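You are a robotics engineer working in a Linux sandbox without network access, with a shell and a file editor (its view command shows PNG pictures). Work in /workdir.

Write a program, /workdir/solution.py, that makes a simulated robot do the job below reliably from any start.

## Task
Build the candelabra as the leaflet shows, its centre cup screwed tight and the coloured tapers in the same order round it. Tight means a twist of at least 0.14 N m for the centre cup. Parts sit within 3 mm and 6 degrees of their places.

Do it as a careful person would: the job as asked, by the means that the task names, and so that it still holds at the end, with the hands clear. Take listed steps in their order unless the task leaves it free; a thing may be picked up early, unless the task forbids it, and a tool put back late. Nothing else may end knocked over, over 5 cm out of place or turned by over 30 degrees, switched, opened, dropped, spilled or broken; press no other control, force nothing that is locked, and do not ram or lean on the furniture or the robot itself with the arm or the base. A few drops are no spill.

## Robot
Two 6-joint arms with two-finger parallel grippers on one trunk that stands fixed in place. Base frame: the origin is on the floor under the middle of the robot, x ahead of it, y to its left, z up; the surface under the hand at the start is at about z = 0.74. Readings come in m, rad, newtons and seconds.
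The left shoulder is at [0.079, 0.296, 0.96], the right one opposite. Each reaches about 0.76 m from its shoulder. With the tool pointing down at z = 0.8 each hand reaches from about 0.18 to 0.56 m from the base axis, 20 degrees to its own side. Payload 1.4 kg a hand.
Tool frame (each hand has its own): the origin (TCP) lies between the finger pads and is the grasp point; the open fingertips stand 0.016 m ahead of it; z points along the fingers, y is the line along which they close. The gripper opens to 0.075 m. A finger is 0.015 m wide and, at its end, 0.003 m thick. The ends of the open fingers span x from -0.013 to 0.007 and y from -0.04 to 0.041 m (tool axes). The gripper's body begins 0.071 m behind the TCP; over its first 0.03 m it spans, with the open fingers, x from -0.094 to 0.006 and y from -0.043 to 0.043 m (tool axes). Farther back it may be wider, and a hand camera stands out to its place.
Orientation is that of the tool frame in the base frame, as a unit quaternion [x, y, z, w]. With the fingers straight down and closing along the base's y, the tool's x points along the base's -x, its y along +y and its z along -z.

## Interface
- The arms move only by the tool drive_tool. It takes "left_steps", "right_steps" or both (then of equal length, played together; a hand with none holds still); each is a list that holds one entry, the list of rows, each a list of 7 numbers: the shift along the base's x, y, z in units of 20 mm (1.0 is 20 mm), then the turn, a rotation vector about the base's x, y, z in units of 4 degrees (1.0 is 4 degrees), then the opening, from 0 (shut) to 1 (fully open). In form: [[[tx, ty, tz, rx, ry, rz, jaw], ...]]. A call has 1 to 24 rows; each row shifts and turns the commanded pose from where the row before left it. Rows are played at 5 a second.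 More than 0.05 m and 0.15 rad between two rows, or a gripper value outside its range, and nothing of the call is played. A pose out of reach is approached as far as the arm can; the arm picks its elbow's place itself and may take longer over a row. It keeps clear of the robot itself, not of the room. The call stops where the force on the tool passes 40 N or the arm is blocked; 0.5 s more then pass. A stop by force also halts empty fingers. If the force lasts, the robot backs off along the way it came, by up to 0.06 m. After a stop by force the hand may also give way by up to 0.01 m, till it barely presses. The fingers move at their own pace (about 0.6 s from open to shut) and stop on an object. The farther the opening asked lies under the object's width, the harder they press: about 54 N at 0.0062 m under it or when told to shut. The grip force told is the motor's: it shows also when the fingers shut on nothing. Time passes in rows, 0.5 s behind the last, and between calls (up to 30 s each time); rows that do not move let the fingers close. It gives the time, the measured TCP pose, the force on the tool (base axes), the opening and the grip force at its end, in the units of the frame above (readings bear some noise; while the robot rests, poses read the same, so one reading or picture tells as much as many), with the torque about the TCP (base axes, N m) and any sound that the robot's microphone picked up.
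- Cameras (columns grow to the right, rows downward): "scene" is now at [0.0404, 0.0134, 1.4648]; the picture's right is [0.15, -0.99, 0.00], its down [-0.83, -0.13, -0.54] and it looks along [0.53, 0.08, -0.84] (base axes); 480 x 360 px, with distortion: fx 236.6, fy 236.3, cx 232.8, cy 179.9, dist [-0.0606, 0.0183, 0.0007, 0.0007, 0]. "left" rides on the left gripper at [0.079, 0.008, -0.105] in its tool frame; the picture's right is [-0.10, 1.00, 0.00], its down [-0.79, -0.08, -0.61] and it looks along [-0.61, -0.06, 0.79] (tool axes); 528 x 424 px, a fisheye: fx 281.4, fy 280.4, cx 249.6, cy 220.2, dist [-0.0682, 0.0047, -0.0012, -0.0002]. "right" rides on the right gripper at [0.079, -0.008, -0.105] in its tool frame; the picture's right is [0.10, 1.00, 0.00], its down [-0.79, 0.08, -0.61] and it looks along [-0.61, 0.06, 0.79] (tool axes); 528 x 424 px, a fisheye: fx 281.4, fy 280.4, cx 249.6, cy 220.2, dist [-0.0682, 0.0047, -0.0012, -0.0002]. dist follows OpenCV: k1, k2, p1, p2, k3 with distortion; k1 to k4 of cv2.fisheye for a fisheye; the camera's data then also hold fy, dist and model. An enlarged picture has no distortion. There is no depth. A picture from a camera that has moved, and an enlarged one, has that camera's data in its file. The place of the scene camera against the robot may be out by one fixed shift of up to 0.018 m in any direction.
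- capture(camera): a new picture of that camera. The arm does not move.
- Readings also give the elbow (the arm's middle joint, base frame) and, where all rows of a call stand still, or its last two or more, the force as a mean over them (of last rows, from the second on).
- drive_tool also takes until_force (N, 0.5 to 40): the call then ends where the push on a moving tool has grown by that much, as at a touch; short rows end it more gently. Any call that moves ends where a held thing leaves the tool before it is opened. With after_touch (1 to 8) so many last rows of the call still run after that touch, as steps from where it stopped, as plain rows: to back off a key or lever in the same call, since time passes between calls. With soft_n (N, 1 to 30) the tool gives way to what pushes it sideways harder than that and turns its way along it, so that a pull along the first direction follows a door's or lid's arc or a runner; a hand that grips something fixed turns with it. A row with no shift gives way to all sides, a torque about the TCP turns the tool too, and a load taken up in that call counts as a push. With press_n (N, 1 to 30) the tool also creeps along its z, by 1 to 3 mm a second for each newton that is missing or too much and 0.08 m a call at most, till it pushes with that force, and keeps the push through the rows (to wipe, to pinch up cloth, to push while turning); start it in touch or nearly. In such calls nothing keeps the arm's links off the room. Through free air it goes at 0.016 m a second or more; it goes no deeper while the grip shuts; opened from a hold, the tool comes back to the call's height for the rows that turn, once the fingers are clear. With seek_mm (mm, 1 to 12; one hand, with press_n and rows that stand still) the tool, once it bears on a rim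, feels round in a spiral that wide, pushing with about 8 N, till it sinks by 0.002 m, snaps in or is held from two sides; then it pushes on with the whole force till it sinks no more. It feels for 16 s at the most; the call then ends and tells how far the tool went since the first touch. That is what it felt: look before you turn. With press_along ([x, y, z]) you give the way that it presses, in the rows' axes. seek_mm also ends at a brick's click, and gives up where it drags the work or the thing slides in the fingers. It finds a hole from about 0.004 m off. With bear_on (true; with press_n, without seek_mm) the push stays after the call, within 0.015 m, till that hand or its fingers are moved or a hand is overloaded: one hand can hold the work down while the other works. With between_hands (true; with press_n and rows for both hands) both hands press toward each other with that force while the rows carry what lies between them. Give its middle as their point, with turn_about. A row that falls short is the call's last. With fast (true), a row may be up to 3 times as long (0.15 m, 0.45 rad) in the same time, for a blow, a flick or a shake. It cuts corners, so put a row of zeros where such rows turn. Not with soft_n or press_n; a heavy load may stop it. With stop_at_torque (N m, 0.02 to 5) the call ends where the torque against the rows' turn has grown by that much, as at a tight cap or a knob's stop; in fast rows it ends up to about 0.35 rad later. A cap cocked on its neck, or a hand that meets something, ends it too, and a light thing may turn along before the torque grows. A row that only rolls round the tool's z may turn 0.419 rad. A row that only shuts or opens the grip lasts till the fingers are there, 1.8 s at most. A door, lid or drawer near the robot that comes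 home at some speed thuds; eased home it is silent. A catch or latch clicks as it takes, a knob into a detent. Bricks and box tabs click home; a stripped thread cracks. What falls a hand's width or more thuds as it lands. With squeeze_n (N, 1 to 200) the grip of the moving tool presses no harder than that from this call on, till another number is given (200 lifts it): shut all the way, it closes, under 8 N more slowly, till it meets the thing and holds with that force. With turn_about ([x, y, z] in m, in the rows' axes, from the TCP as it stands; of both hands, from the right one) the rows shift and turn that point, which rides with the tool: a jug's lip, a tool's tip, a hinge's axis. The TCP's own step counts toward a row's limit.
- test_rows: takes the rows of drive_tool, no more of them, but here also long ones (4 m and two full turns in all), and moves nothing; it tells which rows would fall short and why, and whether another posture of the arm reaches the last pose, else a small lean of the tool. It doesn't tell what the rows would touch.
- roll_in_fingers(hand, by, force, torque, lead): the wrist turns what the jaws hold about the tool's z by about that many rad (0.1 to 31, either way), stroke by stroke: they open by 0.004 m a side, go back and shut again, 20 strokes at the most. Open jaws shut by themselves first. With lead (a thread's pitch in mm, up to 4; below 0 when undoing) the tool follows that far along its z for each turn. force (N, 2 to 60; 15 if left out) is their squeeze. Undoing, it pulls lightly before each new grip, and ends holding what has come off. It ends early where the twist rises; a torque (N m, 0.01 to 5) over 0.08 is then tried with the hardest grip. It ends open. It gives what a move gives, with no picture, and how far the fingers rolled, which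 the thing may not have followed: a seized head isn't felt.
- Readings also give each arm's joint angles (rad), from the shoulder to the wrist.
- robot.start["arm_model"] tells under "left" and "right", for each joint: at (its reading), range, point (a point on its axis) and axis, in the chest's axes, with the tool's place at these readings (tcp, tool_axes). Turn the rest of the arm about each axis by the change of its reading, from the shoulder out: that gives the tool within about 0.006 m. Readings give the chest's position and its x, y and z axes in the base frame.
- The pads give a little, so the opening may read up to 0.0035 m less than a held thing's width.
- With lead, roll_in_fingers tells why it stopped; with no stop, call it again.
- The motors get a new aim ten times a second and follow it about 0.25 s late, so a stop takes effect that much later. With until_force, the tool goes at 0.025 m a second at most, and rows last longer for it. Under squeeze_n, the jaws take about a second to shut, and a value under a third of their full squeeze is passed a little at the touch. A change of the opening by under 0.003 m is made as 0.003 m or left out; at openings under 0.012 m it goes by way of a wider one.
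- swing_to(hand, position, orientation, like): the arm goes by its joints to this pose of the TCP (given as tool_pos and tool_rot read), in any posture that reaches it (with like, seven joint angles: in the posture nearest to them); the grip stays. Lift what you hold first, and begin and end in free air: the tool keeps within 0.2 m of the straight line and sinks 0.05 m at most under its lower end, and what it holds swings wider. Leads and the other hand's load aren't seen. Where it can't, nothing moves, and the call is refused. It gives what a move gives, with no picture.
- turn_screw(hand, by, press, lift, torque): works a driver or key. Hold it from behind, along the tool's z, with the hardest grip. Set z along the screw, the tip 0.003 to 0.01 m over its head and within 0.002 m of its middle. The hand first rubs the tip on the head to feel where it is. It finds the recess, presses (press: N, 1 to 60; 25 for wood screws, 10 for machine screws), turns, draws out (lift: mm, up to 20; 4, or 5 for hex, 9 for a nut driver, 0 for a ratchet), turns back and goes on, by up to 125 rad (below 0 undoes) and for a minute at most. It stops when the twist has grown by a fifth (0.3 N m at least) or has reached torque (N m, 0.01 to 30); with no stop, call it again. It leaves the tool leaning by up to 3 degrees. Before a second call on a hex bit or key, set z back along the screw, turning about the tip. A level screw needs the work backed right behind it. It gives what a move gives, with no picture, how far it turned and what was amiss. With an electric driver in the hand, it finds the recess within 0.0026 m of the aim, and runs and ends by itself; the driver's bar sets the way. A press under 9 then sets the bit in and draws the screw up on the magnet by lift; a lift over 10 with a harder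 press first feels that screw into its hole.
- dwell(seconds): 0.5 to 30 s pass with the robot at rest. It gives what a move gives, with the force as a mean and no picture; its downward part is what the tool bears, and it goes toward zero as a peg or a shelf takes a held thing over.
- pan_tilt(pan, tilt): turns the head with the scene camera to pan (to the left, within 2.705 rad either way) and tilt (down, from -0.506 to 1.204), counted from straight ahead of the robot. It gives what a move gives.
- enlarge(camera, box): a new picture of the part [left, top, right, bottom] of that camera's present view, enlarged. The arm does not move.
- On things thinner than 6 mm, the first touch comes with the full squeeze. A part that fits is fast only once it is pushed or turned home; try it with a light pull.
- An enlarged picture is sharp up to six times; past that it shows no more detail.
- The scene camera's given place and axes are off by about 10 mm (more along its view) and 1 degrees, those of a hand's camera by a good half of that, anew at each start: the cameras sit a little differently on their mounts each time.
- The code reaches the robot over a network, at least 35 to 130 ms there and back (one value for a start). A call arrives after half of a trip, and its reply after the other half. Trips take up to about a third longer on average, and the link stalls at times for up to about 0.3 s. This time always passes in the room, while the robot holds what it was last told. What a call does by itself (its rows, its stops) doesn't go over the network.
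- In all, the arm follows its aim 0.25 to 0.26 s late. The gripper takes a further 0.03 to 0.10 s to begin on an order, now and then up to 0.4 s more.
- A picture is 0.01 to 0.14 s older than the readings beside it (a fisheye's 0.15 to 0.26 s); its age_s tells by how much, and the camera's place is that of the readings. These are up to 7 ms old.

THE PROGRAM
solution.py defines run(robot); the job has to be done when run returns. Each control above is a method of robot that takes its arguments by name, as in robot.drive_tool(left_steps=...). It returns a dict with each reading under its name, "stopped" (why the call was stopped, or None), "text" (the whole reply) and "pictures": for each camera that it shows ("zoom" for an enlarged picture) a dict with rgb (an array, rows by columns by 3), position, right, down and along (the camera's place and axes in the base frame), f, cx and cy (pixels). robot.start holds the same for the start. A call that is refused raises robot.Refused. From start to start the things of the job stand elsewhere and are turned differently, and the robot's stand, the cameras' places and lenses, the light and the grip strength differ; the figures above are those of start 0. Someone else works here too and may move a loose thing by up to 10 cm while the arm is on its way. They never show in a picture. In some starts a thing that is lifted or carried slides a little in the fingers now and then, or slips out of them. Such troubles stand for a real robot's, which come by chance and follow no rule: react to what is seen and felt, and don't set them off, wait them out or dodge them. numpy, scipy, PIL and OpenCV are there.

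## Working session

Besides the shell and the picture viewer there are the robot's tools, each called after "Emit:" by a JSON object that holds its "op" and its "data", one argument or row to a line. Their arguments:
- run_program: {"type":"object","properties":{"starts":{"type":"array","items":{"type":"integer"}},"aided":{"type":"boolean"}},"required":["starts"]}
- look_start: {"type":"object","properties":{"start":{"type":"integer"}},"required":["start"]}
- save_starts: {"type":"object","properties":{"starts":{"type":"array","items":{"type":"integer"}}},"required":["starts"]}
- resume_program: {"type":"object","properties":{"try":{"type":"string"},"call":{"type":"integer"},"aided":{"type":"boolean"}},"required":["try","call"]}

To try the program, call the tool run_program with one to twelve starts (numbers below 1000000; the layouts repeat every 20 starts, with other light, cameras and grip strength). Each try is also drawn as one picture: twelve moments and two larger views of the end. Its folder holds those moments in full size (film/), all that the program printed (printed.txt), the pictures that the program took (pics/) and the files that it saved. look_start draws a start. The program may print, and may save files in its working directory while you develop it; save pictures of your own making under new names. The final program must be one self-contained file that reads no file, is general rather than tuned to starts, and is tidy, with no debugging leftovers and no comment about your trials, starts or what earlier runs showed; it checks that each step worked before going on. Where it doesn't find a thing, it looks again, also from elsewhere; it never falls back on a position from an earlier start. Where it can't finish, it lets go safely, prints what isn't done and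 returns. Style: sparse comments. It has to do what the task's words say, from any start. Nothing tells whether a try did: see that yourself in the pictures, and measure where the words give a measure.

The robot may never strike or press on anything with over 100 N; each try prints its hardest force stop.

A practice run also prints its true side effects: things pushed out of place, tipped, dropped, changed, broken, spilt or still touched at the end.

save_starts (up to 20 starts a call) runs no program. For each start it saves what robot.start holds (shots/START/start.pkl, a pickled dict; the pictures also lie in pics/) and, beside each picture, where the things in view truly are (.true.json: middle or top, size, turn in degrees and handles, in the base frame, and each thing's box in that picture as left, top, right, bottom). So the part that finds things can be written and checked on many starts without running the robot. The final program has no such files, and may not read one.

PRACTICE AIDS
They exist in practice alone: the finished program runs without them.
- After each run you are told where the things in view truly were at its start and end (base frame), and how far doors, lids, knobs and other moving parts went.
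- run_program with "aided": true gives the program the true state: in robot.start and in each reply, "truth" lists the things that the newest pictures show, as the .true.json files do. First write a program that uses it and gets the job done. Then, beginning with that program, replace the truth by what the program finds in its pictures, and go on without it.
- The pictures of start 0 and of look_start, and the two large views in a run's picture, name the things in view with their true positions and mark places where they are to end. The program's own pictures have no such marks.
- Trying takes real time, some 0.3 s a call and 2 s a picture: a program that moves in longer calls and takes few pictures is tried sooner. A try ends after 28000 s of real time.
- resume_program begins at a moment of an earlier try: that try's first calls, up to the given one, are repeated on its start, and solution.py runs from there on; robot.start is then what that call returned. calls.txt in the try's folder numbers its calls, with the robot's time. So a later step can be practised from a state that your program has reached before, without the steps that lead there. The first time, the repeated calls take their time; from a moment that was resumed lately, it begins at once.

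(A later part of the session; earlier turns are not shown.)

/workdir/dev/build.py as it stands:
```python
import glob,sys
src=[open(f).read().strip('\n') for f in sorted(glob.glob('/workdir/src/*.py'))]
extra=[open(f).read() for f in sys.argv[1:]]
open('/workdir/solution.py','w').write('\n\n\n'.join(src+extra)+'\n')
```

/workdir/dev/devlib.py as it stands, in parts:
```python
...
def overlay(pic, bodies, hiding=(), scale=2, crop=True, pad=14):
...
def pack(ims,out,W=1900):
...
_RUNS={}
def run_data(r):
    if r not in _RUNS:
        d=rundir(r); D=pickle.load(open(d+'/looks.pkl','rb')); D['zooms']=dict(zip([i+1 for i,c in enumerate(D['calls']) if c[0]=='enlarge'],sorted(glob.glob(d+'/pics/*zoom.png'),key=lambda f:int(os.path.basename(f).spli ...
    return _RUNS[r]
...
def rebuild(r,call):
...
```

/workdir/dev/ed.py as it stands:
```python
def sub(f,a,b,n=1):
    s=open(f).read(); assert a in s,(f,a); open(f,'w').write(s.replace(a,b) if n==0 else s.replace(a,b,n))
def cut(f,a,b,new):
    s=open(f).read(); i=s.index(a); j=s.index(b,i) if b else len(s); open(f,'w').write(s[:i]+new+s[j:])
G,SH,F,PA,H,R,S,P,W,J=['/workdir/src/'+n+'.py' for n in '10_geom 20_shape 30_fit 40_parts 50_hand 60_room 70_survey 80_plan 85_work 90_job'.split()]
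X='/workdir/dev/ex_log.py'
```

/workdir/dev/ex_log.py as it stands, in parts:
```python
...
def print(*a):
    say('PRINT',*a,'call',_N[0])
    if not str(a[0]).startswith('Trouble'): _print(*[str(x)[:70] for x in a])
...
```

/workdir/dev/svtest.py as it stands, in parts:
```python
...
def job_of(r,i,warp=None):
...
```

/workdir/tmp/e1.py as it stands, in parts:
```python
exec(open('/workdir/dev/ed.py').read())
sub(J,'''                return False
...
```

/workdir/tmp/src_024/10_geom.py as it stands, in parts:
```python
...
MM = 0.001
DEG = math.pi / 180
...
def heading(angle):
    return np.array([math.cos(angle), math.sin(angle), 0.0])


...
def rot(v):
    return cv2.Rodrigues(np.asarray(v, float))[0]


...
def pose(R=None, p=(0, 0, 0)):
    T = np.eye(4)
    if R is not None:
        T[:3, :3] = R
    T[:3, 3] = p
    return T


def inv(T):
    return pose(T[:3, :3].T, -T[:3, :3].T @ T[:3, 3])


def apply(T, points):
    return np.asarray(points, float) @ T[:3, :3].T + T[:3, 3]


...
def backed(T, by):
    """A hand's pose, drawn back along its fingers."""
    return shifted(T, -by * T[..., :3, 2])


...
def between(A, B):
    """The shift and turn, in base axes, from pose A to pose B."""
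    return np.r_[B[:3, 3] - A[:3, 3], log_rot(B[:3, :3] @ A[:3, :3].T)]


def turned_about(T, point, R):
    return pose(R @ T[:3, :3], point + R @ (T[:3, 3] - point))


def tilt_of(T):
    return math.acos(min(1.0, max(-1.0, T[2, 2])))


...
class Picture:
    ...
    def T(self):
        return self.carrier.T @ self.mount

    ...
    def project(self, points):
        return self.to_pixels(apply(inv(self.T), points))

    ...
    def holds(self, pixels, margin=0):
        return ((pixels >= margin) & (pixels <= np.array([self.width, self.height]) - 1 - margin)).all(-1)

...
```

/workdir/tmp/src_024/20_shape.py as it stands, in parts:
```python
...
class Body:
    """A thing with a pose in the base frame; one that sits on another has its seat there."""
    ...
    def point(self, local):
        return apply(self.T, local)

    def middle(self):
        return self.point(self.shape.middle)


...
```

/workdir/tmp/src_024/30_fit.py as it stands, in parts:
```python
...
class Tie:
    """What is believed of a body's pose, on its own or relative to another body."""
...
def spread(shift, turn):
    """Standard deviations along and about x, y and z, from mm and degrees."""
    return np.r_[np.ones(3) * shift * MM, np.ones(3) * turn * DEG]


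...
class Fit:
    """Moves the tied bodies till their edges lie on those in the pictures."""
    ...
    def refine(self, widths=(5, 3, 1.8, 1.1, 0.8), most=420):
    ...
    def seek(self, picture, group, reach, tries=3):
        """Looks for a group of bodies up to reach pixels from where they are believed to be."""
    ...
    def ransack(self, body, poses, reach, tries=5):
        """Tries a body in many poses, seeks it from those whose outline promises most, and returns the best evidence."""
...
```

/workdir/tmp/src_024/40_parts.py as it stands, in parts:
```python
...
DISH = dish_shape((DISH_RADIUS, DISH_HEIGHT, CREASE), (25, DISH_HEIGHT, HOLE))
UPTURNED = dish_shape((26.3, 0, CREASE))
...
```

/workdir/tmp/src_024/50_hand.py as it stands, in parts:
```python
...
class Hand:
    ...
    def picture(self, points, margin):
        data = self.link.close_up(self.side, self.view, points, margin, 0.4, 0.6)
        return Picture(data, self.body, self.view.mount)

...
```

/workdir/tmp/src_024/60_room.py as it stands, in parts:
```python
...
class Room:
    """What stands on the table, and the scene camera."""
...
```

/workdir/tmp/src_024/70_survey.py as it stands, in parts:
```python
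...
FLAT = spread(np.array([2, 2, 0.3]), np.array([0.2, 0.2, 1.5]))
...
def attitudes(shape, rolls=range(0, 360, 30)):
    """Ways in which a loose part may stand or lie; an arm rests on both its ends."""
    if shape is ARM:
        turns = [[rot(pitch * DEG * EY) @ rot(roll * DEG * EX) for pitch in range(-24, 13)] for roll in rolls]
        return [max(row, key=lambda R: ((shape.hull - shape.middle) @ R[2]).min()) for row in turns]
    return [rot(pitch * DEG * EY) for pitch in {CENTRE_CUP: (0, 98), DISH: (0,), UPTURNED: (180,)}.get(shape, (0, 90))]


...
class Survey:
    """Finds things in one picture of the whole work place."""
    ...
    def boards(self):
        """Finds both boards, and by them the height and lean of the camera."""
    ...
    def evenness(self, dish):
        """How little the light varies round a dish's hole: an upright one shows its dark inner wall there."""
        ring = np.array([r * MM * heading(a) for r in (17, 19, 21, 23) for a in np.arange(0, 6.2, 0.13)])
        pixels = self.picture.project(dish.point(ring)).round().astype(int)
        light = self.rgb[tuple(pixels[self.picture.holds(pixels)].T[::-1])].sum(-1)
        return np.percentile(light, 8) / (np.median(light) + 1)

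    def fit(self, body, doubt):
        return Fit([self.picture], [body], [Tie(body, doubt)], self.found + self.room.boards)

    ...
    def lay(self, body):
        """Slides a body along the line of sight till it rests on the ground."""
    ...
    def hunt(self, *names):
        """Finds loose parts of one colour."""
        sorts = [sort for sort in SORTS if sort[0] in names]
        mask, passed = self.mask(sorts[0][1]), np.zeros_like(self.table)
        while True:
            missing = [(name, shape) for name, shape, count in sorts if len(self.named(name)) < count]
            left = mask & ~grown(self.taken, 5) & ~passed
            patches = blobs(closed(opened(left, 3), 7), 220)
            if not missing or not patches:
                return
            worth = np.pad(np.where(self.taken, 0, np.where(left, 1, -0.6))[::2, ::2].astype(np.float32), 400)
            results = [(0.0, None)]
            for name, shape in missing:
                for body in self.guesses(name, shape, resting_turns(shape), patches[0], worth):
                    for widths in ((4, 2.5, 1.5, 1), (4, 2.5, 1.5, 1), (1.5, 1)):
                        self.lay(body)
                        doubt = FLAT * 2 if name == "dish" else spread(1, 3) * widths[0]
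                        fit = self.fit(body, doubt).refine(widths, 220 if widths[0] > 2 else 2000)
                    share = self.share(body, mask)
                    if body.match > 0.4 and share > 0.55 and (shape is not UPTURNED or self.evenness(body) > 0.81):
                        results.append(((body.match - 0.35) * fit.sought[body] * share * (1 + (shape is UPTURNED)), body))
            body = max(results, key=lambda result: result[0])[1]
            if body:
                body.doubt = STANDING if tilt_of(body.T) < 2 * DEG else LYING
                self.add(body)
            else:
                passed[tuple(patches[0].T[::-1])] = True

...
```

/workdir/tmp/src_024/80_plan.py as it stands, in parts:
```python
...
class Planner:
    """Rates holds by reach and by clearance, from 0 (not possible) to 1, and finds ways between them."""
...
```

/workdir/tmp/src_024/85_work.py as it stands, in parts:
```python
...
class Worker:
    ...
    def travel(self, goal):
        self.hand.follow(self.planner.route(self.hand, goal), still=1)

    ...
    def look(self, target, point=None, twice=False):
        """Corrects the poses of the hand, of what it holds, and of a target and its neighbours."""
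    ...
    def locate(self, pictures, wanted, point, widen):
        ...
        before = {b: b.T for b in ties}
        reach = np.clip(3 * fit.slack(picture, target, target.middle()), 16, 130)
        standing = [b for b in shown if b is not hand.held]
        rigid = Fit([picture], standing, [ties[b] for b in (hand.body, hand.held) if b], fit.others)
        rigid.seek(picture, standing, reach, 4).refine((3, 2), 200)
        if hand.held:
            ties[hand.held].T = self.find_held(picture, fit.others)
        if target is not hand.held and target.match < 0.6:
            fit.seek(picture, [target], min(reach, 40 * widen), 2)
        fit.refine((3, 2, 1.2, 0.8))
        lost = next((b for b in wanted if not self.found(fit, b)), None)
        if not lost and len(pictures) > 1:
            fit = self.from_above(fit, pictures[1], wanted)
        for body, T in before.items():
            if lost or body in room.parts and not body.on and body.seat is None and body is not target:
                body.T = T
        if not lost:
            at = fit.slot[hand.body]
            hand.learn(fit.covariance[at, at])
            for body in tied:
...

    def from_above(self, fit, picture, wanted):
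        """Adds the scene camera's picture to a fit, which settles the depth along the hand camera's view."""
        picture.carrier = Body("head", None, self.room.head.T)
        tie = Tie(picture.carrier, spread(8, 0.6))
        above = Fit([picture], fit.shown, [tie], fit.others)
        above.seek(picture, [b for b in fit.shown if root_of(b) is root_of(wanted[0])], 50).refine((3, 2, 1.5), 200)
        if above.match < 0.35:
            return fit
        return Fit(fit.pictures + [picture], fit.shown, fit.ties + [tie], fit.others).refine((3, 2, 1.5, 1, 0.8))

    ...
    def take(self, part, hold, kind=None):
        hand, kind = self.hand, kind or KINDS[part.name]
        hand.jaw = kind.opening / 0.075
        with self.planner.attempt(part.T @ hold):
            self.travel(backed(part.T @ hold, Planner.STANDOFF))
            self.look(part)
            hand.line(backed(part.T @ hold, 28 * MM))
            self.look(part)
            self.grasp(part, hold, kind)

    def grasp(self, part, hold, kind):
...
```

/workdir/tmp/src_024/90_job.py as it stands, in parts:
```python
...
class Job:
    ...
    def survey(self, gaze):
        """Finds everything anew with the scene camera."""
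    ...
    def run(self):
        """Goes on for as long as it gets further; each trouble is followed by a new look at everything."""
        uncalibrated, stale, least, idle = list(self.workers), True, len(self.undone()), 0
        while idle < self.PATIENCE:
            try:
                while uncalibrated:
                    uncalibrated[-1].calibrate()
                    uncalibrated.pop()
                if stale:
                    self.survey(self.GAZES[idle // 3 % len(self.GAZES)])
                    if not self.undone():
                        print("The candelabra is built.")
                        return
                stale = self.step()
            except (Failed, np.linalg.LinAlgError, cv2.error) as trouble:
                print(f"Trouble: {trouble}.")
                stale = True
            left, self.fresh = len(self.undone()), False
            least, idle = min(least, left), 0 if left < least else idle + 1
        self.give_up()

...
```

```bash
cd /workdir && cat > tmp/t3.py <<'EOF'
exec(open('/workdir/dev/state.py').read())
ims=[]
for r in ('024_start62','024_start67'):
  D=run_data(r)
  for i,s in enumerate(D['surveys']):
    if not (690<s['call']<730 if r[-1]=='2' else 460<s['call']<610): continue
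    job,pic,s,_=job_of(r,i); job.survey(()); room=job.room
    sv=Survey(room,pic); sv.found=list(room.parts)
    for b in [b for b in room.parts if b.name=='dish' and not b.on]:
        tr=room.boards[1]; loc=apply(inv(tr.T),b.p)
        if (abs(abs(loc[:2])-tr.shape.half)>.02).all(): continue
        print(r,s['call'],'tilt %.0f'%(tilt_of(b.T)/DEG),'match %.2f'%b.match,'out',((abs(loc[:2])-tr.shape.half)/MM).round(1),'even %.2f'%sv.evenness(b))
        sv.found=[x for x in room.parts if x is not b]
        la=Room.lean_at
        for shape in (DISH,UPTURNED):
          for margin in (6,-6,-12):
            half=tr.shape.half.copy()
            def lean_at(self,p):
                tr.shape.half=half+margin*MM; R=la(self,p); tr.shape.half=half; return R
            Room.lean_at=lean_at
            R=attitudes(shape)[0]; c=Body('dish',shape,pose(R,b.middle()-R@shape.middle))
            for widths in ((4, 2.5, 1.5, 1), (4, 2.5, 1.5, 1), (1.5, 1)):
                sv.lay(c); fit=sv.fit(c,FLAT*2).refine(widths, 220 if widths[0] > 2 else 2000)
            print('    ',shape is DISH,margin,'tilt %.0f'%(tilt_of(c.T)/DEG),'match %.2f/%d'%(c.match,fit.sought[c]),'even %.2f'%sv.evenness(c),((abs(apply(inv(tr.T),c.p)[:2])-half)/MM).round(1))
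            if len(ims)<12 or r[-1]=='7' and len(ims)<24: ims.append(overlay(pic,[c],sv.found,3,True,12))
        Room.lean_at=la
pack(ims,'tmp/a.png',1500)
EOF
python3 tmp/t3.py
```

```text
024_start62 714 tilt 167 match 0.82 out [ 10.9 -22.6] even 0.86
     True 6 tilt 17 match 0.72/310 even 0.91 [  7.4 -23.3]
     True -6 tilt 12 match 0.71/288 even 0.85 [  7.1 -23.7]
     True -12 tilt 10 match 0.70/281 even 0.85 [  7.1 -23.7]
     False 6 tilt 165 match 0.82/204 even 0.85 [ 11.3 -22.4]
     False -6 tilt 169 match 0.81/211 even 0.87 [ 10.7 -22.7]
     False -12 tilt 170 match 0.81/211 even 0.87 [ 10.8 -22.6]
024_start62 726 tilt 167 match 0.82 out [ 10.9 -22.6] even 0.87
     True 6 tilt 17 match 0.72/311 even 0.91 [  7.4 -23.3]
     True -6 tilt 12 match 0.71/288 even 0.85 [  7.1 -23.6]
     True -12 tilt 10 match 0.70/281 even 0.85 [  7.1 -23.7]
     False 6 tilt 165 match 0.82/204 even 0.83 [ 11.3 -22.4]
     False -6 tilt 169 match 0.81/211 even 0.88 [ 10.7 -22.7]
     False -12 tilt 170 match 0.81/212 even 0.88 [ 10.8 -22.6]
024_start67 468 tilt 1 match 0.64 out [-120.3   -1. ] even 0.63
     True 6 tilt 1 match 0.64/232 even 0.63 [-120.3   -1. ]
     True -6 tilt 15 match 0.57/231 even 0.67 [-120.8   -1.3]
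     True -12 tilt 12 match 0.60/231 even 0.68 [-120.5   -1.1]
     False 6 tilt 180 match 0.69/188 even 0.57 [-126.3    0.5]
     False -6 tilt 166 match 0.64/188 even 0.58 [-126.5    0.3]
     False -12 tilt 168 match 0.65/188 even 0.53 [-126.4    0.3]
024_start67 468 tilt 1 match 0.51 out [-40.3  -3.2] even 0.44
     True 6 tilt 1 match 0.51/134 even 0.43 [-40.3  -3.3]
     True -6 tilt 15 match 0.47/125 even 0.54 [-35.6  -1.2]
     True -12 tilt 12 match 0.52/123 even 0.53 [-40.3  -2.7]
     False 6 tilt 180 match 0.49/122 even 0.42 [-37.7  -1.1]
     False -6 tilt 167 match 0.48/119 even 0.30 [-33.5   4. ]
     False -12 tilt 169 match 0.46/118 even 0.31 [-34.1   3. ]
024_start67 551 tilt 0 match 0.53 out [-39.   -3.1] even 0.46
     True 6 tilt 0 match 0.53/135 even 0.46 [-38.9  -3.1]
     True -6 tilt 15 match 0.59/124 even 0.53 [-33.7  -0.7]
     True -12 tilt 12 match 0.57/122 even 0.53 [-33.8  -0.8]
     False 6 tilt 180 match 0.48/122 even 0.40 [-37.6  -1.2]
     False -6 tilt 167 match 0.49/119 even 0.28 [-33.4   4. ]
     False -12 tilt 169 match 0.47/118 even 0.29 [-34.    3.1]
024_start67 563 tilt 0 match 0.53 out [-39.2  -3.2] even 0.45
     True 6 tilt 0 match 0.53/135 even 0.45 [-39.2  -3.2]
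     True -6 tilt 15 match 0.58/124 even 0.55 [-33.7  -0.6]
     True -12 tilt 12 match 0.57/122 even 0.53 [-33.9  -0.8]
     False 6 tilt 180 match 0.48/122 even 0.40 [-37.5  -1.1]
     False -6 tilt 167 match 0.49/119 even 0.29 [-33.4   4. ]
     False -12 tilt 169 match 0.47/118 even 0.30 [-34.    3.1]
024_start67 579 tilt 0 match 0.53 out [-40.5  -2.2] even 0.42
     True 6 tilt 0 match 0.53/146 even 0.42 [-40.6  -2.2]
     True -6 tilt 15 match 0.61/133 even 0.48 [-34.1   0. ]
     True -12 tilt 12 match 0.57/134 even 0.48 [-34.5  -0.3]
     False 6 tilt 180 match 0.48/116 even 0.39 [-37.5  -1.1]
     False -6 tilt 167 match 0.52/109 even 0.32 [-33.3   4. ]
     False -12 tilt 169 match 0.49/108 even 0.30 [-34.    3.1]
024_start67 588 tilt 0 match 0.52 out [-40.8  -2.3] even 0.42
     True 6 tilt 0 match 0.52/145 even 0.42 [-40.7  -2.3]
     True -6 tilt 15 match 0.60/133 even 0.48 [-34.3   0. ]
     True -12 tilt 12 match 0.57/134 even 0.49 [-34.7  -0.2]
     False 6 tilt 180 match 0.46/115 even 0.39 [-37.7  -1.2]
     False -6 tilt 167 match 0.51/110 even 0.33 [-33.4   4. ]
     False -12 tilt 169 match 0.49/108 even 0.29 [-34.1   3.1]
024_start67 602 tilt 0 match 0.53 out [-41.   -2.3] even 0.42
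     True 6 tilt 0 match 0.53/145 even 0.41 [-41.   -2.4]
     True -6 tilt 15 match 0.58/133 even 0.50 [-34.4   0. ]
     True -12 tilt 13 match 0.56/134 even 0.49 [-34.8  -0.2]
     False 6 tilt 180 match 0.48/117 even 0.41 [-37.7  -1.2]
     False -6 tilt 167 match 0.51/110 even 0.33 [-33.4   4. ]
     False -12 tilt 169 match 0.49/108 even 0.32 [-34.1   3.1]
```

View /workdir/tmp/a.png

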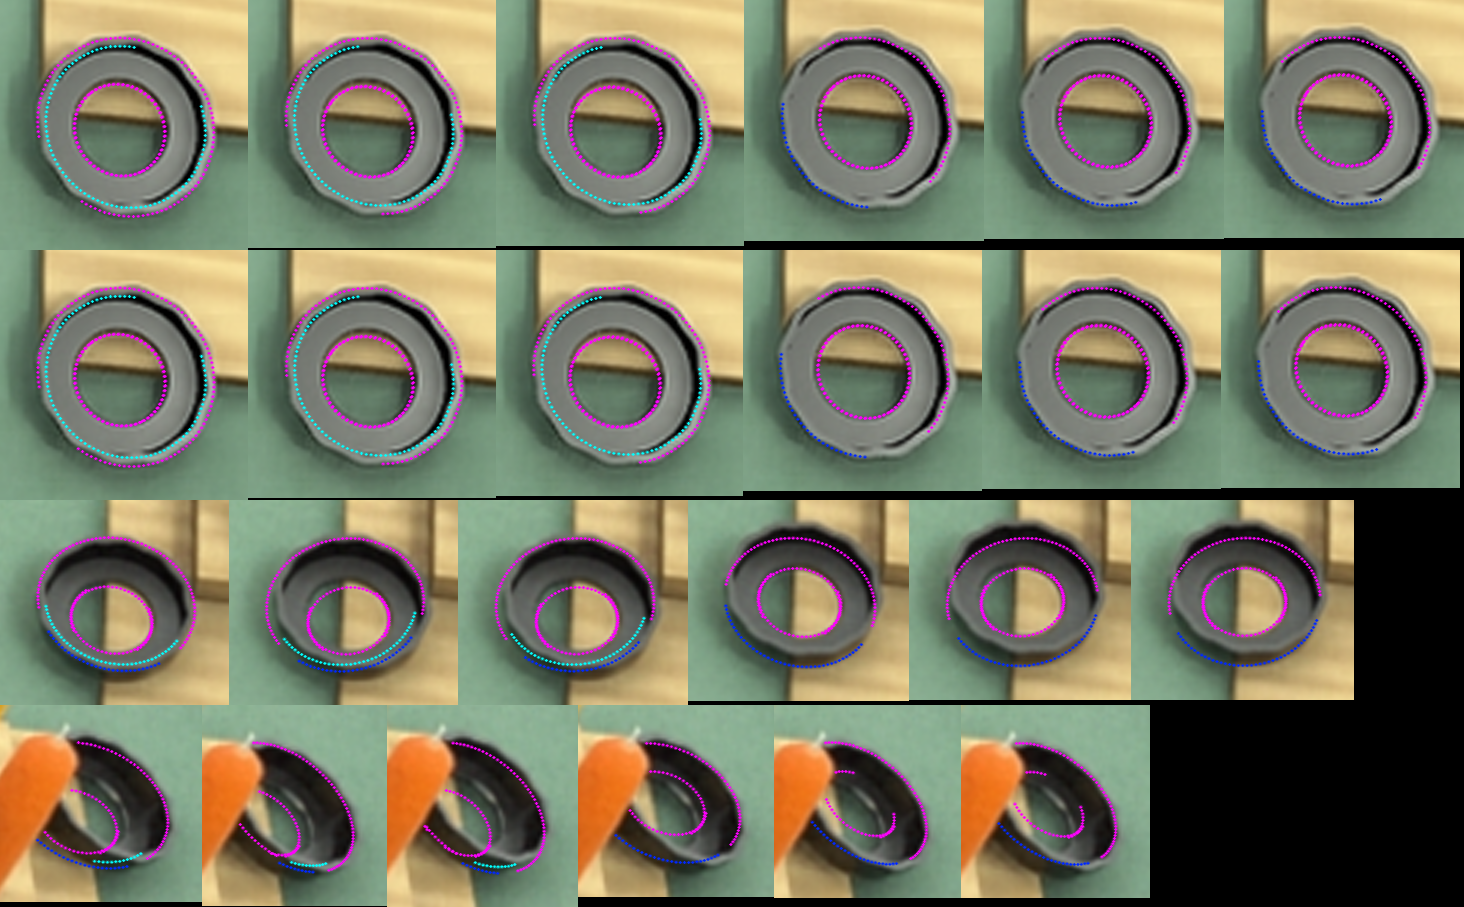

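```bash
cd /workdir && grep -n "class Failed" -B2 -A10 src/10_geom.py; cat > tmp/e.py <<'EOF'
exec(open('/workdir/dev/ed.py').read())
sub(W,'''            fit.seek(picture, [target], min(reach, 40 * widen), 2)
''','''            fit.seek(picture, [target], min(reach, 40 * widen), 2)
        if widen > 1 and target.seat is None and target.match < 0.5:
            ties[target].T = self.find_propped(picture, target, fit.others)
''')
sub(W,'''    def from_above(self''','''    def find_propped(self, picture, part, others):
        """Fits a loose part as if it leant on something, and returns the pose to expect it in."""
        kept, turns = part.T, [rot(tilt * DEG * heading(k * math.pi / 4)) for tilt in (14, 28) for k in range(8)]
        fit = Fit([picture], [part], [Tie(part, spread(10, 18))], others)
        fit.ransack(part, [turned_about(kept, part.middle(), R) for R in turns], 50)
        part.T = part.T if part.match > 0.55 else kept
        return part.T

    def from_above(self''')
EOF
python3 tmp/e.py; cat > tmp/t2.py <<'EOF'
exec(open('/workdir/dev/state.py').read())
ims=[]
L=[]
for d in sorted(glob.glob('/workdir/runs/0[12][4689]_*/looks.pkl')):
    r=d.split('/')[-2]
    if r[:3] not in ('018','019','024'): continue
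    for x in run_data(r)['looks']:
        st=x['state'][x['target']]
        if not x['ok'] and st[4] is None: L.append((r,x['call']))
    _RUNS.clear()
print(len(L))
for r,c in L:
    w,t,rec=rebuild(r,c); T0=t.T.copy(); t0=time.time()
    if t.name=='dish' and t.T[2,2]<0: t.shape=UPTURNED
    try: w.look(t,*rec['args'][0],**rec['args'][1]); ok=True
    except Failed: ok=False
    print(r,c,t.name,ok,'%.2f'%t.match,(between(T0,t.T)/np.repeat([MM,DEG],3)).round(0),'%.1fs'%(time.time()-t0))
    if ok:
        p=w.hand.picture(); ims.append(overlay(p,[t],w.room.parts+[w.hand.body],1,True,40))
pack(ims,'tmp/a.png',1600)
EOF
python3 tmp/t2.py
```

```text
21-
22-
23:class Failed(Exception):
24-    """A step did not work."""
25-
26-
27-class Stopped(Failed):
28-    """The robot ended a move early."""
29-
30-
31-# ---------------------------------------------------------------- geometry
32-
33-def norm(v):
16
018_start43 483 dish True 0.64 [  1.  -0.  -0. -20.   3.   9.] 1.5s
018_start47 529 dish True 0.67 [ 5. -3. -1. 19. -2. 15.] 1.8s
018_start48 558 dish False 0.02 [0. 0. 0. 0. 0. 0.] 1.5s
019_start53 545 dish True 0.75 [ 25. -47.  -0.  -0.  -0.   9.] 1.0s
019_start57 448 arm True 0.67 [-5.  5. -3. -2. -1. -4.] 1.9s
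019_start57 908 dish False 0.02 [0. 0. 0. 0. 0. 0.] 1.1s
019_start64 452 dish False 0.06 [0. 0. 0. 0. 0. 0.] 1.3s
024_start1050 462 dish False 0.11 [0. 0. 0. 0. 0. 0.] 1.8s
024_start62 705 dish False 0.36 [0. 0. 0. 0. 0. 0.] 0.9s
024_start62 718 dish False 0.37 [0. 0. 0. 0. 0. 0.] 1.0s
024_start67 461 dish False 0.08 [0. 0. 0. 0. 0. 0.] 1.1s
024_start67 544 dish True 0.63 [ 5. -6. -1. 20.  1. -5.] 1.8s
024_start67 555 dish True 0.58 [ 0. -4. -2. 15. -4. 15.] 1.0s
024_start67 567 dish True 0.58 [ 0. -4. -1. 15. -2.  6.] 1.1s
024_start67 591 dish True 0.58 [ 5. -3. -2. 21.  1.  2.] 1.6s
024_start76 453 dish True 0.59 [-26.  -2.  -6.  17.  37.  -2.] 1.4s
```

View /workdir/tmp/a.png

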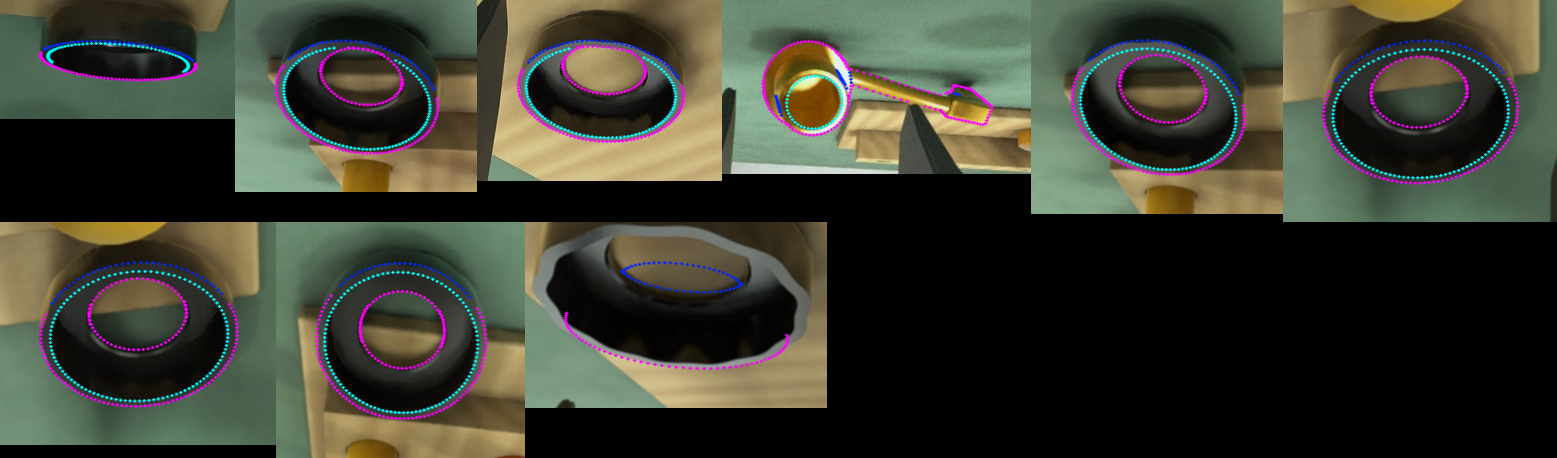

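```bash
cd /workdir && cat > tmp/e.py <<'EOF'
exec(open('/workdir/dev/ed.py').read())
sub(W,'''        fit.ransack(part, [turned_about(kept, part.middle(), R) for R in turns], 50)
        part.T = part.T if part.match > 0.55 else kept
''','''        if fit.ransack(part, [turned_about(kept, part.middle(), R) for R in turns], 50) < 50:
            part.T = kept
''')
EOF
python3 tmp/e.py; sed -i 's/^L=\[\]/L=[]\n_rs=Fit.ransack\ndef rs(self,*a):\n    e=_rs(self,*a); print("   evidence %.0f"%e); return e\nFit.ransack=rs/' tmp/t2.py; python3 tmp/t2.py
cat > tmp/t4.py <<'EOF'
exec(open('/workdir/dev/state.py').read())
# evenness variants of the upturned hypothesis, for every loose dish in many surveys
def variants(sv,dish):
    out=[]
    for radii,z,pc in (((17,19,21,23),0,8),((17,19,21,23,25),0,8),((19,21,23,24.5),0,5),((21,23,24,25),0,8)):
        ring=np.array([r*MM*heading(a) for r in radii for a in np.arange(0,6.2,0.13)])
        px=sv.picture.project(dish.point(ring)).round().astype(int)
        light=sv.rgb[tuple(px[sv.picture.holds(px)].T[::-1])].sum(-1)
        out.append(np.percentile(light,pc)/(np.median(light)+1))
    return np.array(out)
def one(a):
    r,i=a; job,pic,s,_=job_of(r,i); 
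    seen=[]; ev=Survey.evenness
    def e(self,d):
        v=ev(self,d); seen.append((d.p.copy(),v,variants(self,d),d.match)); return v
    Survey.evenness=e
    try: job.survey(())
    except Failed: return []
    finally: Survey.evenness=ev
    return [(r,i,p.round(2),v,m) for p,v0,v,m in seen if v0>.72]
L=[]
for d in sorted(glob.glob('/workdir/runs/02[34]_*/looks.pkl')):
    r=d.split('/')[-2]; n=len(run_data(r)['surveys']); L+=[(r,i) for i in range(n-1) if r[:3]=='023' or r[-2:] in('62','65') or i==0]; _RUNS.clear()
with Pool(2) as p:
    for o in p.map(one,L,1):
        for x in o: print(x[0],x[1],x[2],x[3].round(2),'%.2f'%x[4])
EOF
python3 tmp/t4.py | awk '!s[$1 $3 $4 $5 $6]++'
```

```text
16
   evidence 62
018_start43 483 dish True 0.64 [  1.  -0.  -0. -20.   3.   9.] 1.5s
   evidence 107
018_start47 529 dish True 0.67 [ 5. -3. -1. 19. -2. 15.] 2.0s
   evidence -29
018_start48 558 dish False 0.02 [0. 0. 0. 0. 0. 0.] 1.6s
   evidence 124
019_start53 545 dish True 0.75 [ 25. -47.  -0.  -0.  -0.   9.] 1.1s
   evidence 102
019_start57 448 arm True 0.67 [-5.  5. -3. -2. -1. -4.] 2.1s
   evidence -74
019_start57 908 dish False 0.02 [0. 0. 0. 0. 0. 0.] 1.2s
   evidence -4
019_start64 452 dish False 0.06 [0. 0. 0. 0. 0. 0.] 1.4s
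   evidence 5
024_start1050 462 dish False 0.11 [0. 0. 0. 0. 0. 0.] 1.9s
   evidence 20
024_start62 705 dish False 0.36 [0. 0. 0. 0. 0. 0.] 0.9s
   evidence 25
024_start62 718 dish False 0.37 [0. 0. 0. 0. 0. 0.] 1.1s
   evidence -37
024_start67 461 dish False 0.08 [0. 0. 0. 0. 0. 0.] 1.2s
   evidence 95
024_start67 544 dish True 0.63 [ 5. -6. -1. 20.  1. -5.] 1.8s
   evidence 82
024_start67 555 dish True 0.58 [ 0. -4. -2. 15. -4. 15.] 1.0s
   evidence 83
024_start67 567 dish True 0.58 [ 0. -4. -1. 15. -2.  6.] 1.1s
   evidence 82
024_start67 591 dish True 0.58 [ 5. -3. -2. 21.  1.  2.] 1.6s
   evidence 20
024_start76 453 dish False 0.24 [0. 0. 0. 0. 0. 0.] 1.4s
023_start1047 1 [ 0.27 -0.44  0.75] [0.92 0.88 0.83 0.83] 0.60
023_start1047 2 [0.32 0.6  0.75] [0.93 0.93 0.9  0.9 ] 0.65
023_start1047 3 [ 0.29 -0.54  0.75] [0.86 0.78 0.74 0.75] 0.62
023_start1047 3 [0.32 0.6  0.75] [0.94 0.93 0.9  0.91] 0.65
023_start42 1 [ 0.41 -0.4   0.75] [0.95 0.82 0.72 0.67] 0.74
023_start42 2 [0.33 0.68 0.75] [0.94 0.93 0.88 0.88] 0.67
023_start42 3 [0.33 0.68 0.75] [0.93 0.92 0.88 0.88] 0.68
023_start42 3 [ 0.4  -0.55  0.75] [0.92 0.72 0.65 0.62] 0.70
023_start42 4 [0.4  0.64 0.75] [0.93 0.91 0.89 0.9 ] 0.68
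023_start42 5 [0.4  0.64 0.75] [0.94 0.93 0.9  0.9 ] 0.67
023_start43 1 [ 0.33 -0.51  0.75] [0.86 0.8  0.79 0.78] 0.59
023_start43 2 [0.3  0.49 0.75] [0.95 0.94 0.91 0.9 ] 0.65
023_start43 3 [ 0.35 -0.32  0.76] [0.91 0.79 0.71 0.7 ] 0.78
023_start43 4 [0.3  0.5  0.75] [0.95 0.94 0.92 0.92] 0.64
023_start5 0 [ 0.33 -0.07  0.76] [0.73 0.54 0.42 0.33] 0.73
023_start5 1 [0.32 0.25 0.75] [0.96 0.91 0.82 0.81] 0.71
023_start5 2 [ 0.32 -0.36  0.75] [0.94 0.93 0.9  0.89] 0.60
023_start5 4 [ 0.35 -0.18  0.76] [0.73 0.49 0.39 0.44] 0.69
023_start5 5 [0.32 0.25 0.75] [0.95 0.91 0.82 0.81] 0.71
024_start60 0 [ 0.32 -0.14  0.76] [0.75 0.41 0.33 0.33] 0.75
024_start62 4 [ 0.35 -0.11  0.76] [0.85 0.45 0.25 0.27] 0.83
024_start65 0 [ 0.32 -0.01  0.76] [0.73 0.56 0.41 0.41] 0.67
024_start69 0 [ 0.31 -0.27  0.76] [0.73 0.49 0.38 0.39] 0.67
024_start69 0 [ 0.32 -0.17  0.76] [0.76 0.46 0.38 0.41] 0.67
024_start69 0 [ 0.32 -0.08  0.76] [0.79 0.46 0.41 0.4 ] 0.69
024_start77 0 [ 0.33 -0.16  0.76] [0.72 0.53 0.33 0.35] 0.65
024_start79 0 [ 0.39 -0.15  0.76] [0.77 0.51 0.52 0.47] 0.73
```

```bash
cd /workdir && cat > tmp/e.py <<'EOF'
exec(open('/workdir/dev/ed.py').read())
sub(S,'for r in (17, 19, 21, 23) for a','for r in (17, 19, 21, 23, 25) for a')
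sub(S,'self.evenness(body) > 0.81','self.evenness(body) > 0.67')
sub(G,'''    """The robot ended a move early."""
''','''    """The robot ended a move early."""


class Misjudged(Failed):
    """A closer look has corrected a part's pose so much that the move has to be planned anew."""
''')
sub(W,'''            self.travel(backed(part.T @ hold, Planner.STANDOFF))
            self.look(part)
''','''            self.travel(backed(part.T @ hold, Planner.STANDOFF))
            upward = part.T[2, :3]
            self.look(part)
            if upward @ part.T[2, :3] < math.cos(12 * DEG):
                raise Misjudged(f"the {part.name} lies otherwise than it seemed")
''')
sub(J,'''                stale = True
            left''','''                stale = not isinstance(trouble, Misjudged)
            left''')
EOF
python3 tmp/e.py; cat > tmp/t5.py <<'EOF'
exec(open('/workdir/dev/state.py').read())
# how much does the first look of a take change the attitude of the part
for d in sorted(glob.glob('/workdir/runs/024_*/log.txt')+glob.glob('/workdir/runs/019_*/log.txt')):
    L=open(d).read().split('\n'); out=[]
    r=d.split('/')[-2]; D=run_data(r); looks=D['looks']
    for a,b in zip(looks,looks[1:]):
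        if a['held'] or not a['ok'] or a['target']!=b['target'] or len(a['state'])!=len(b['state']): continue
        Ta,Tb=a['state'][a['target']][1],b['state'][b['target']][1]
        ang=math.acos(min(1,Ta[2,:3]@Tb[2,:3]))/DEG
        if ang>6: out.append((a['call'],a['state'][a['target']][0],round(ang)))
    print(r,out); _RUNS.clear()
EOF
python3 tmp/t5.py; python3 dev/svtest.py 023 024 2>&1 | tail
```

```text
019_start52 []
019_start53 [(240, 'arm', 35)]
019_start54 [(212, 'arm', 21)]
019_start55 []
019_start56 []
019_start57 [(403, 'arm', 26), (427, 'arm', 35)]
019_start58 []
019_start59 []
019_start61 []
019_start64 [(183, 'arm', 57), (672, 'teal', 6), (704, 'pink', 7)]
019_start66 []
019_start71 []
024_start1050 []
024_start60 []
024_start62 [(251, 'arm', 7), (273, 'arm', 35), (703, 'dish', 9), (716, 'dish', 15), (731, 'dish', 12)]
024_start63 []
024_start65 [(73, 'arm', 8)]
024_start67 []
024_start68 []
024_start69 []
024_start74 [(187, 'arm', 33)]
024_start76 []
024_start77 [(218, 'arm', 9)]
024_start79 []
CARD ('024_start79', 0) [0.711 0.16  0.74 ] -7 0.425
CARD ('024_start77', 0) [ 0.658 -0.016  0.74 ] -1 0.393
52 surveys
('023_start5', 0) miss {'card': array([0.61, 0.3 , 0.74])} members 0/0 4s
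('024_start63', 1) miss {'arm': -1} members 0/0 6s
('024_start69', 0) miss {'card': array([0.67, 0.11, 0.74])} members 0/0 5s
('024_start69', 1) miss {'arm': -1} members 1/1 5s
('024_start74', 0) miss {'card': array([0.7 , 0.03, 0.74])} members 0/0 5s
```

```bash
cd /workdir && for r in 63 69; do echo == $r; awk '/>> mount arm/{c++} c>0 && /above|lower to|wiggle to|PRINT|RESULT|next_move/' runs/024_start$r/log.txt | head -52 | cut -c1-130; done; echo; for d in runs/024_* runs/019_* runs/018_*; do echo -n "$(grep -c 'does not go in' $d/log.txt) "; done
```

```text
== 63
   above True [-0.0 0.0 -0.0] fo0.76/266 ar0.81/214
   lower to 24.0: [-0.3 0.3 22.1] [0.0 0.6 -0.5]
   above True [0.1 0.0 0.1] fo0.76/278 ar0.80/214
   lower to 13.0: [1.6 -0.8 20.3] [-0.1 0.2 -0.5]
   above True [-0.0 -0.0 0.0] fo0.76/279 ar0.79/213
   wiggle to 14.0: [1.8 -0.7 20.4] [-0.5 -0.6 -0.1] C
   above True [-0.1 0.1 -0.0] fo0.76/280 ar0.81/212
   lower to 24.0: [-0.6 0.1 23.0] [-0.4 -0.2 -0.4]
   above True [-0.0 0.1 -0.0] fo0.75/281 ar0.80/210
   lower to 13.0: [3.6 -2.2 20.3] [-0.6 -0.8 -0.1]
   above True [-0.0 0.1 -0.0] fo0.76/280 ar0.78/210
   wiggle to 14.0: [2.7 -2.0 20.4] [-1.0 -1.0 0.2] C
   above True [0.1 -0.0 0.1] fo0.76/274 ar0.79/211
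   lower to 24.0: [-1.9 -0.2 22.3] [-0.0 0.4 0.4]
   above True [-0.1 0.1 -0.1] fo0.76/282 ar0.81/214
   lower to 24.0: [-0.9 1.3 23.5] [0.4 0.1 0.5]
   above True [-0.1 0.1 0.0] fo0.76/283 ar0.80/214
   lower to 24.0: [0.1 0.7 24.2] [0.4 -0.0 0.4]
   above True [-0.1 0.1 -0.1] fo0.76/283 ar0.80/213
   lower to 13.0: [5.1 -1.3 20.4] [0.2 -0.6 0.5]
   above True [-0.1 0.1 -0.1] fo0.75/281 ar0.81/207
   wiggle to 14.0: [4.7 -2.2 20.3] [-0.8 -1.4 0.2] C
PRINT Trouble: the arm does not go in. call 87
   above True [-0.3 0.1 -0.3] fo0.77/306 ar0.81/246
   lower to 24.0: [-0.5 -0.2 23.3] [0.1 0.5 -0.9]
   above True [-0.2 -0.0 -0.2] fo0.76/308 ar0.83/220
   lower to 13.0: [-0.6 0.3 12.1] [1.1 0.9 -0.9]
   above True [-0.2 -0.1 -0.5] fo0.76/314 ar0.83/216
   wiggle to -4.0: [-0.4 0.0 -0.4] [0.0 0.4 -0.2] R
   above True [0.0 0.0 -0.0] ar0.85/259
   mount RESULT arm ok [-0.1 -0.4 -0.5 -0.7 0.5 0.1]
   next_move left arm at [0.394 0.302 0.771] tilt 3 lean 40 -> [0.387 0.064 0.827]
   above True [-0.1 0.1 -0.1] fo0.75/245 ar0.77/249
   lower to 24.0: [-0.7 0.5 21.2] [-0.6 0.4 -0.7]
   above True [-0.1 0.1 -0.1] fo0.75/248 ar0.78/250
   lower to 13.0: [3.6 -0.8 20.7] [-0.7 -0.6 -0.3]
   above True [-0.1 0.0 -0.1] fo0.74/248 ar0.79/247
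   wiggle to 14.0: [2.6 0.1 21.9] [-0.4 -1.1 -0.2] C
   above True [-0.2 0.1 -0.1] fo0.74/246 ar0.78/249
   lower to 24.0: [0.9 -0.0 22.4] [-0.3 -0.5 -0.3]
   above True [0.0 0.1 -0.1] fo0.74/252 ar0.78/227
   lower to 13.0: [-0.8 0.2 14.9] [0.1 0.7 -0.4]
   above True [-0.6 -0.1 -0.3] fo0.74/258 ar0.77/220
   wiggle to -4.0: [-0.8 0.4 0.0] [-0.0 0.5 -0.1] R
   above True [-0.0 -0.0 0.0] ar0.82/304
   mount RESULT arm ok [-0.3 0.2 -0.2 0.8 1.2 -0.1]
   next_move left arm at [0.342 0.305 0.770] tilt 3 lean 10 -> [0.369 0.048 0.827]
   above False [0.0 0.0 0.0] 
   lower to 24.0: [1.2 0.4 23.4] [0.1 -1.2 0.2]
   above False [0.0 0.0 0.0] 
   lower to 24.0: [-0.4 0.2 23.7] [0.2 -0.9 0.1]
   above False [0.0 0.0 0.0] 
== 69
   above True [-0.5 -0.3 -0.2] fo0.74/316 ar0.80/250
   lower to 24.0: [-1.9 0.6 22.6] [1.3 0.2 -0.8]
   above True [-0.4 -0.2 -0.2] fo0.74/322 ar0.83/250
   lower to 24.0: [0.2 -0.2 22.6] [0.8 -0.1 -0.5]
   above True [-0.5 -0.1 -0.2] fo0.73/316 ar0.85/223
   lower to 13.0: [-0.3 0.4 16.1] [0.8 0.3 -0.6]
   above True [-0.4 -0.1 -0.4] fo0.73/325 ar0.83/221
   wiggle to -4.0: [-0.3 -0.1 -0.8] [0.2 0.2 -0.0] R
   above True [0.0 0.0 0.0] ar0.86/302
   mount RESULT arm ok [-0.2 -0.3 0.0 -1.0 1.4 0.1]
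   next_move left arm at [0.546 0.439 0.770] tilt 3 lean 30 -> [0.366 0.118 0.828]
   above True [-0.4 -0.5 -0.5] fo0.71/257 ar0.78/235
   lower to 24.0: [-1.0 0.9 24.3] [-0.5 -0.0 -0.2]
   above True [-0.2 -0.4 -0.3] fo0.71/254 ar0.79/233
   lower to 24.0: [0.7 -0.5 22.5] [-0.6 -0.2 0.0]
   above True [-0.2 -0.3 -0.3] fo0.71/254 ar0.79/234
   lower to 13.0: [1.3 -0.7 20.3] [-0.7 -0.1 0.1]
   above True [-0.2 -0.3 -0.2] fo0.71/254 ar0.78/233
   wiggle to 14.0: [1.1 -1.0 20.3] [-0.3 -0.1 0.8] C
   above True [-0.2 -0.4 -0.3] fo0.72/257 ar0.80/232
   lower to 24.0: [-0.5 0.1 24.9] [-0.0 -0.5 0.2]
   above True [-0.2 -0.2 -0.2] fo0.71/254 ar0.78/232
   lower to 13.0: [2.3 -0.1 20.2] [0.0 -0.6 -0.2]
   above True [-0.2 -0.4 -0.3] fo0.71/254 ar0.78/232
   wiggle to 14.0: [1.7 -1.3 20.3] [-0.3 -0.6 0.1] C
   above True [-0.2 -0.4 -0.3] fo0.72/253 ar0.79/232
   lower to 24.0: [-0.1 -1.2 24.9] [-0.3 -0.5 0.3]
   above True [-0.2 -0.4 -0.3] fo0.71/256 ar0.80/233
   lower to 24.0: [0.1 -0.0 25.4] [-0.3 -0.7 -0.4]
   above True [-0.2 -0.5 -0.3] fo0.71/254 ar0.79/236
   lower to 13.0: [2.5 0.1 20.2] [-0.3 -0.6 -0.6]
   above True [-0.2 -0.4 -0.3] fo0.71/256 ar0.78/236
   wiggle to 14.0: [3.0 -0.1 20.2] [-0.5 -1.1 -0.1] C
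PRINT Trouble: the arm does not go in. call 111
   above True [-0.2 -0.4 -0.3] fo0.71/260 ar0.78/226
   lower to 24.0: [-2.3 -0.7 22.5] [-0.8 0.5 0.1]
   above True [-0.3 -0.5 -0.4] fo0.71/257 ar0.81/233
   lower to 24.0: [1.7 0.9 24.7] [-0.7 -0.5 0.7]
   above True [-0.2 -0.4 -0.3] fo0.72/258 ar0.80/233
   lower to 24.0: [1.0 1.2 24.7] [-0.6 -0.4 0.7]
   above True [-0.1 -0.2 -0.2] fo0.71/262 ar0.79/207
   lower to 13.0: [-0.9 -0.1 14.0] [-0.4 -0.5 0.4]
   above True [-0.0 -0.1 -0.0] fo0.70/272 ar0.74/203
   wiggle to -4.0: [-0.7 0.0 -0.4] [-0.2 0.3 -0.3] R
   above True [-0.0 0.0 0.0] ar0.84/301
   mount RESULT arm ok [-0.2 -0.0 -0.5 0.6 1.3 -0.1]
   next_move left arm at [0.442 0.430 0.770] tilt 3 lean 10 -> [0.349 0.102 0.827]
   above True [-0.2 -0.5 -0.8] fo0.69/307 ar0.77/155
   lower to 24.0: [-0.6 -0.1 24.3] [-0.2 0.6 -0.4]
   above True [0.1 -0.1 -0.2] fo0.68/314 ar0.79/127
   lower to 13.0: [-0.4 -0.1 14.6] [0.1 0.5 -0.3]
   above True [0.3 0.2 0.4] fo0.67/322 ar0.79/105

0 0 0 1 0 1 0 1 0 0 0 0 0 1 0 0 0 3 0 1 0 0 0 0 1 0 3 1 1 0 0 0 3 1 0 0 
```

```bash
cd /workdir && cat > tmp/t6.py <<'EOF'
import glob,re,numpy as np
np.set_printoptions(precision=2,suppress=True)
rows={}
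first={}
for d in sorted(glob.glob('runs/024_*/log.txt')+glob.glob('runs/019_*/log.txt')+glob.glob('runs/018_*/log.txt')):
    cur=None
    for l in open(d):
        if l.startswith('>> mount'): cur=[]; name=None; seqs=None
        m=re.match(r'\s+mount RESULT (\w+)',l)
        if l.startswith('>> mount'): 
            name=l.split()[2]; name=name if name in('arm','dish','centre') else 'taper'; rows.setdefault(name,[]).append(cur); last=None
        m=re.match(r'\s+(lower|wiggle) to ([-\d.]+): \[(.*?)\]',l)
        if m and cur is not None:
            v=np.array(m.group(3).split(),float); to=float(m.group(2)); e={'arm':20,'dish':19.4,'centre':10,'taper':18}[name]
            if m.group(1)=='lower' and abs(to-e-4)<.1: last=v
            elif m.group(1)=='lower' and abs(to-e+7)<.1: cur.append([last,v,v[2]<e-2.2,None])
            elif m.group(1)=='wiggle' and abs(to-e+6)<.1 and cur: cur[-1][3]=v[2]<e-2.2
for name,R in rows.items():
    R=[r for r in R if r]
    print(name,len(R),'descent ok by try',[(sum(r[k][2] for r in R if len(r)>k),sum(bool(r[k][3]) for r in R if len(r)>k),sum(len(r)>k for r in R)) for k in range(3)])
    P=np.array([np.r_[a[1][:2]-a[0][:2],b[1][:2]-b[0][:2],a[1][:2],b[1][:2]] for r in R for a,b in zip(r,r[1:]) if not b[2]])
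    if len(P)>3: print('   failed pairs',len(P),'slope drift',(P[:,:2]*P[:,2:4]).sum()/(P[:,:2]**2).sum(),'slope miss',(P[:,4:6]*P[:,6:8]).sum()/(P[:,4:6]**2).sum(), 'rms miss',np.sqrt((P[:,4:6]**2).sum(1).mean()))
EOF
python3 tmp/t6.py
```

```text
arm 179 descent ok by try [(np.int64(115), 22, 179), (np.int64(22), 5, 41), (np.int64(5), 0, 12)]
   failed pairs 26 slope drift 0.5335353327855382 slope miss 0.6843121868775275 rms miss 2.524266839484898
centre 31 descent ok by try [(np.int64(30), 0, 31), (np.int64(0), 0, 1), (np.int64(1), 0, 1)]
dish 186 descent ok by try [(np.int64(157), 13, 186), (np.int64(11), 1, 15), (np.int64(2), 1, 3)]
   failed pairs 5 slope drift 0.3802910052910053 slope miss 0.3492159227985525 rms miss 2.5752669764511795
taper 183 descent ok by try [(np.int64(157), 15, 183), (np.int64(7), 1, 11), (np.int64(2), 1, 3)]
   failed pairs 5 slope drift -0.38447265625000004 slope miss -0.41548302135264786 rms miss 4.611073627692362
```

```bash
cd /workdir && (python3 dev/smoke.py 3 > tmp/s3.txt 2>&1 & python3 dev/smoke.py 16 > tmp/s16.txt 2>&1; wait; tail -n 3 tmp/s3.txt tmp/s16.txt | cut -c1-200); python3 dev/build.py dev/ex_log.py; rm -rf tmp/src_025; cp -r src tmp/src_025; wc -l solution.py
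```

```text
==> tmp/s3.txt <==
3 58s sim 782 calls 421 [0.36 0.06] F0 La4:10 La0:7 La2:10 La4:7 La2:10 Lc3:10 Rd3:7 Rd4:6 Rd3:10 Rd2:9 Rd0:9 Rd2:8 Rw3:10 Ro6:9 Rp3:10 Ry3:10 Rb3:10 Rt3:10  ['The candelabra is built.'] [1.9 3.  2.3]

==> tmp/s16.txt <==
16 68s sim 782 calls 420 [0.4101 0.1601] F-12 La6:6 La2:10 La3:10 La1:6 La5:4 Lc3:10 Ld2:8 Rd3:8 Rd2:8 Rd5:3 Rd4:4 Ld3:5 Lw6:9 Rb6:8 Ry4:9 Rp4:9 Ro3:10 Lt4:10  ['The candelabra is built.'] [5.4 4.  2.
2585 solution.py
```

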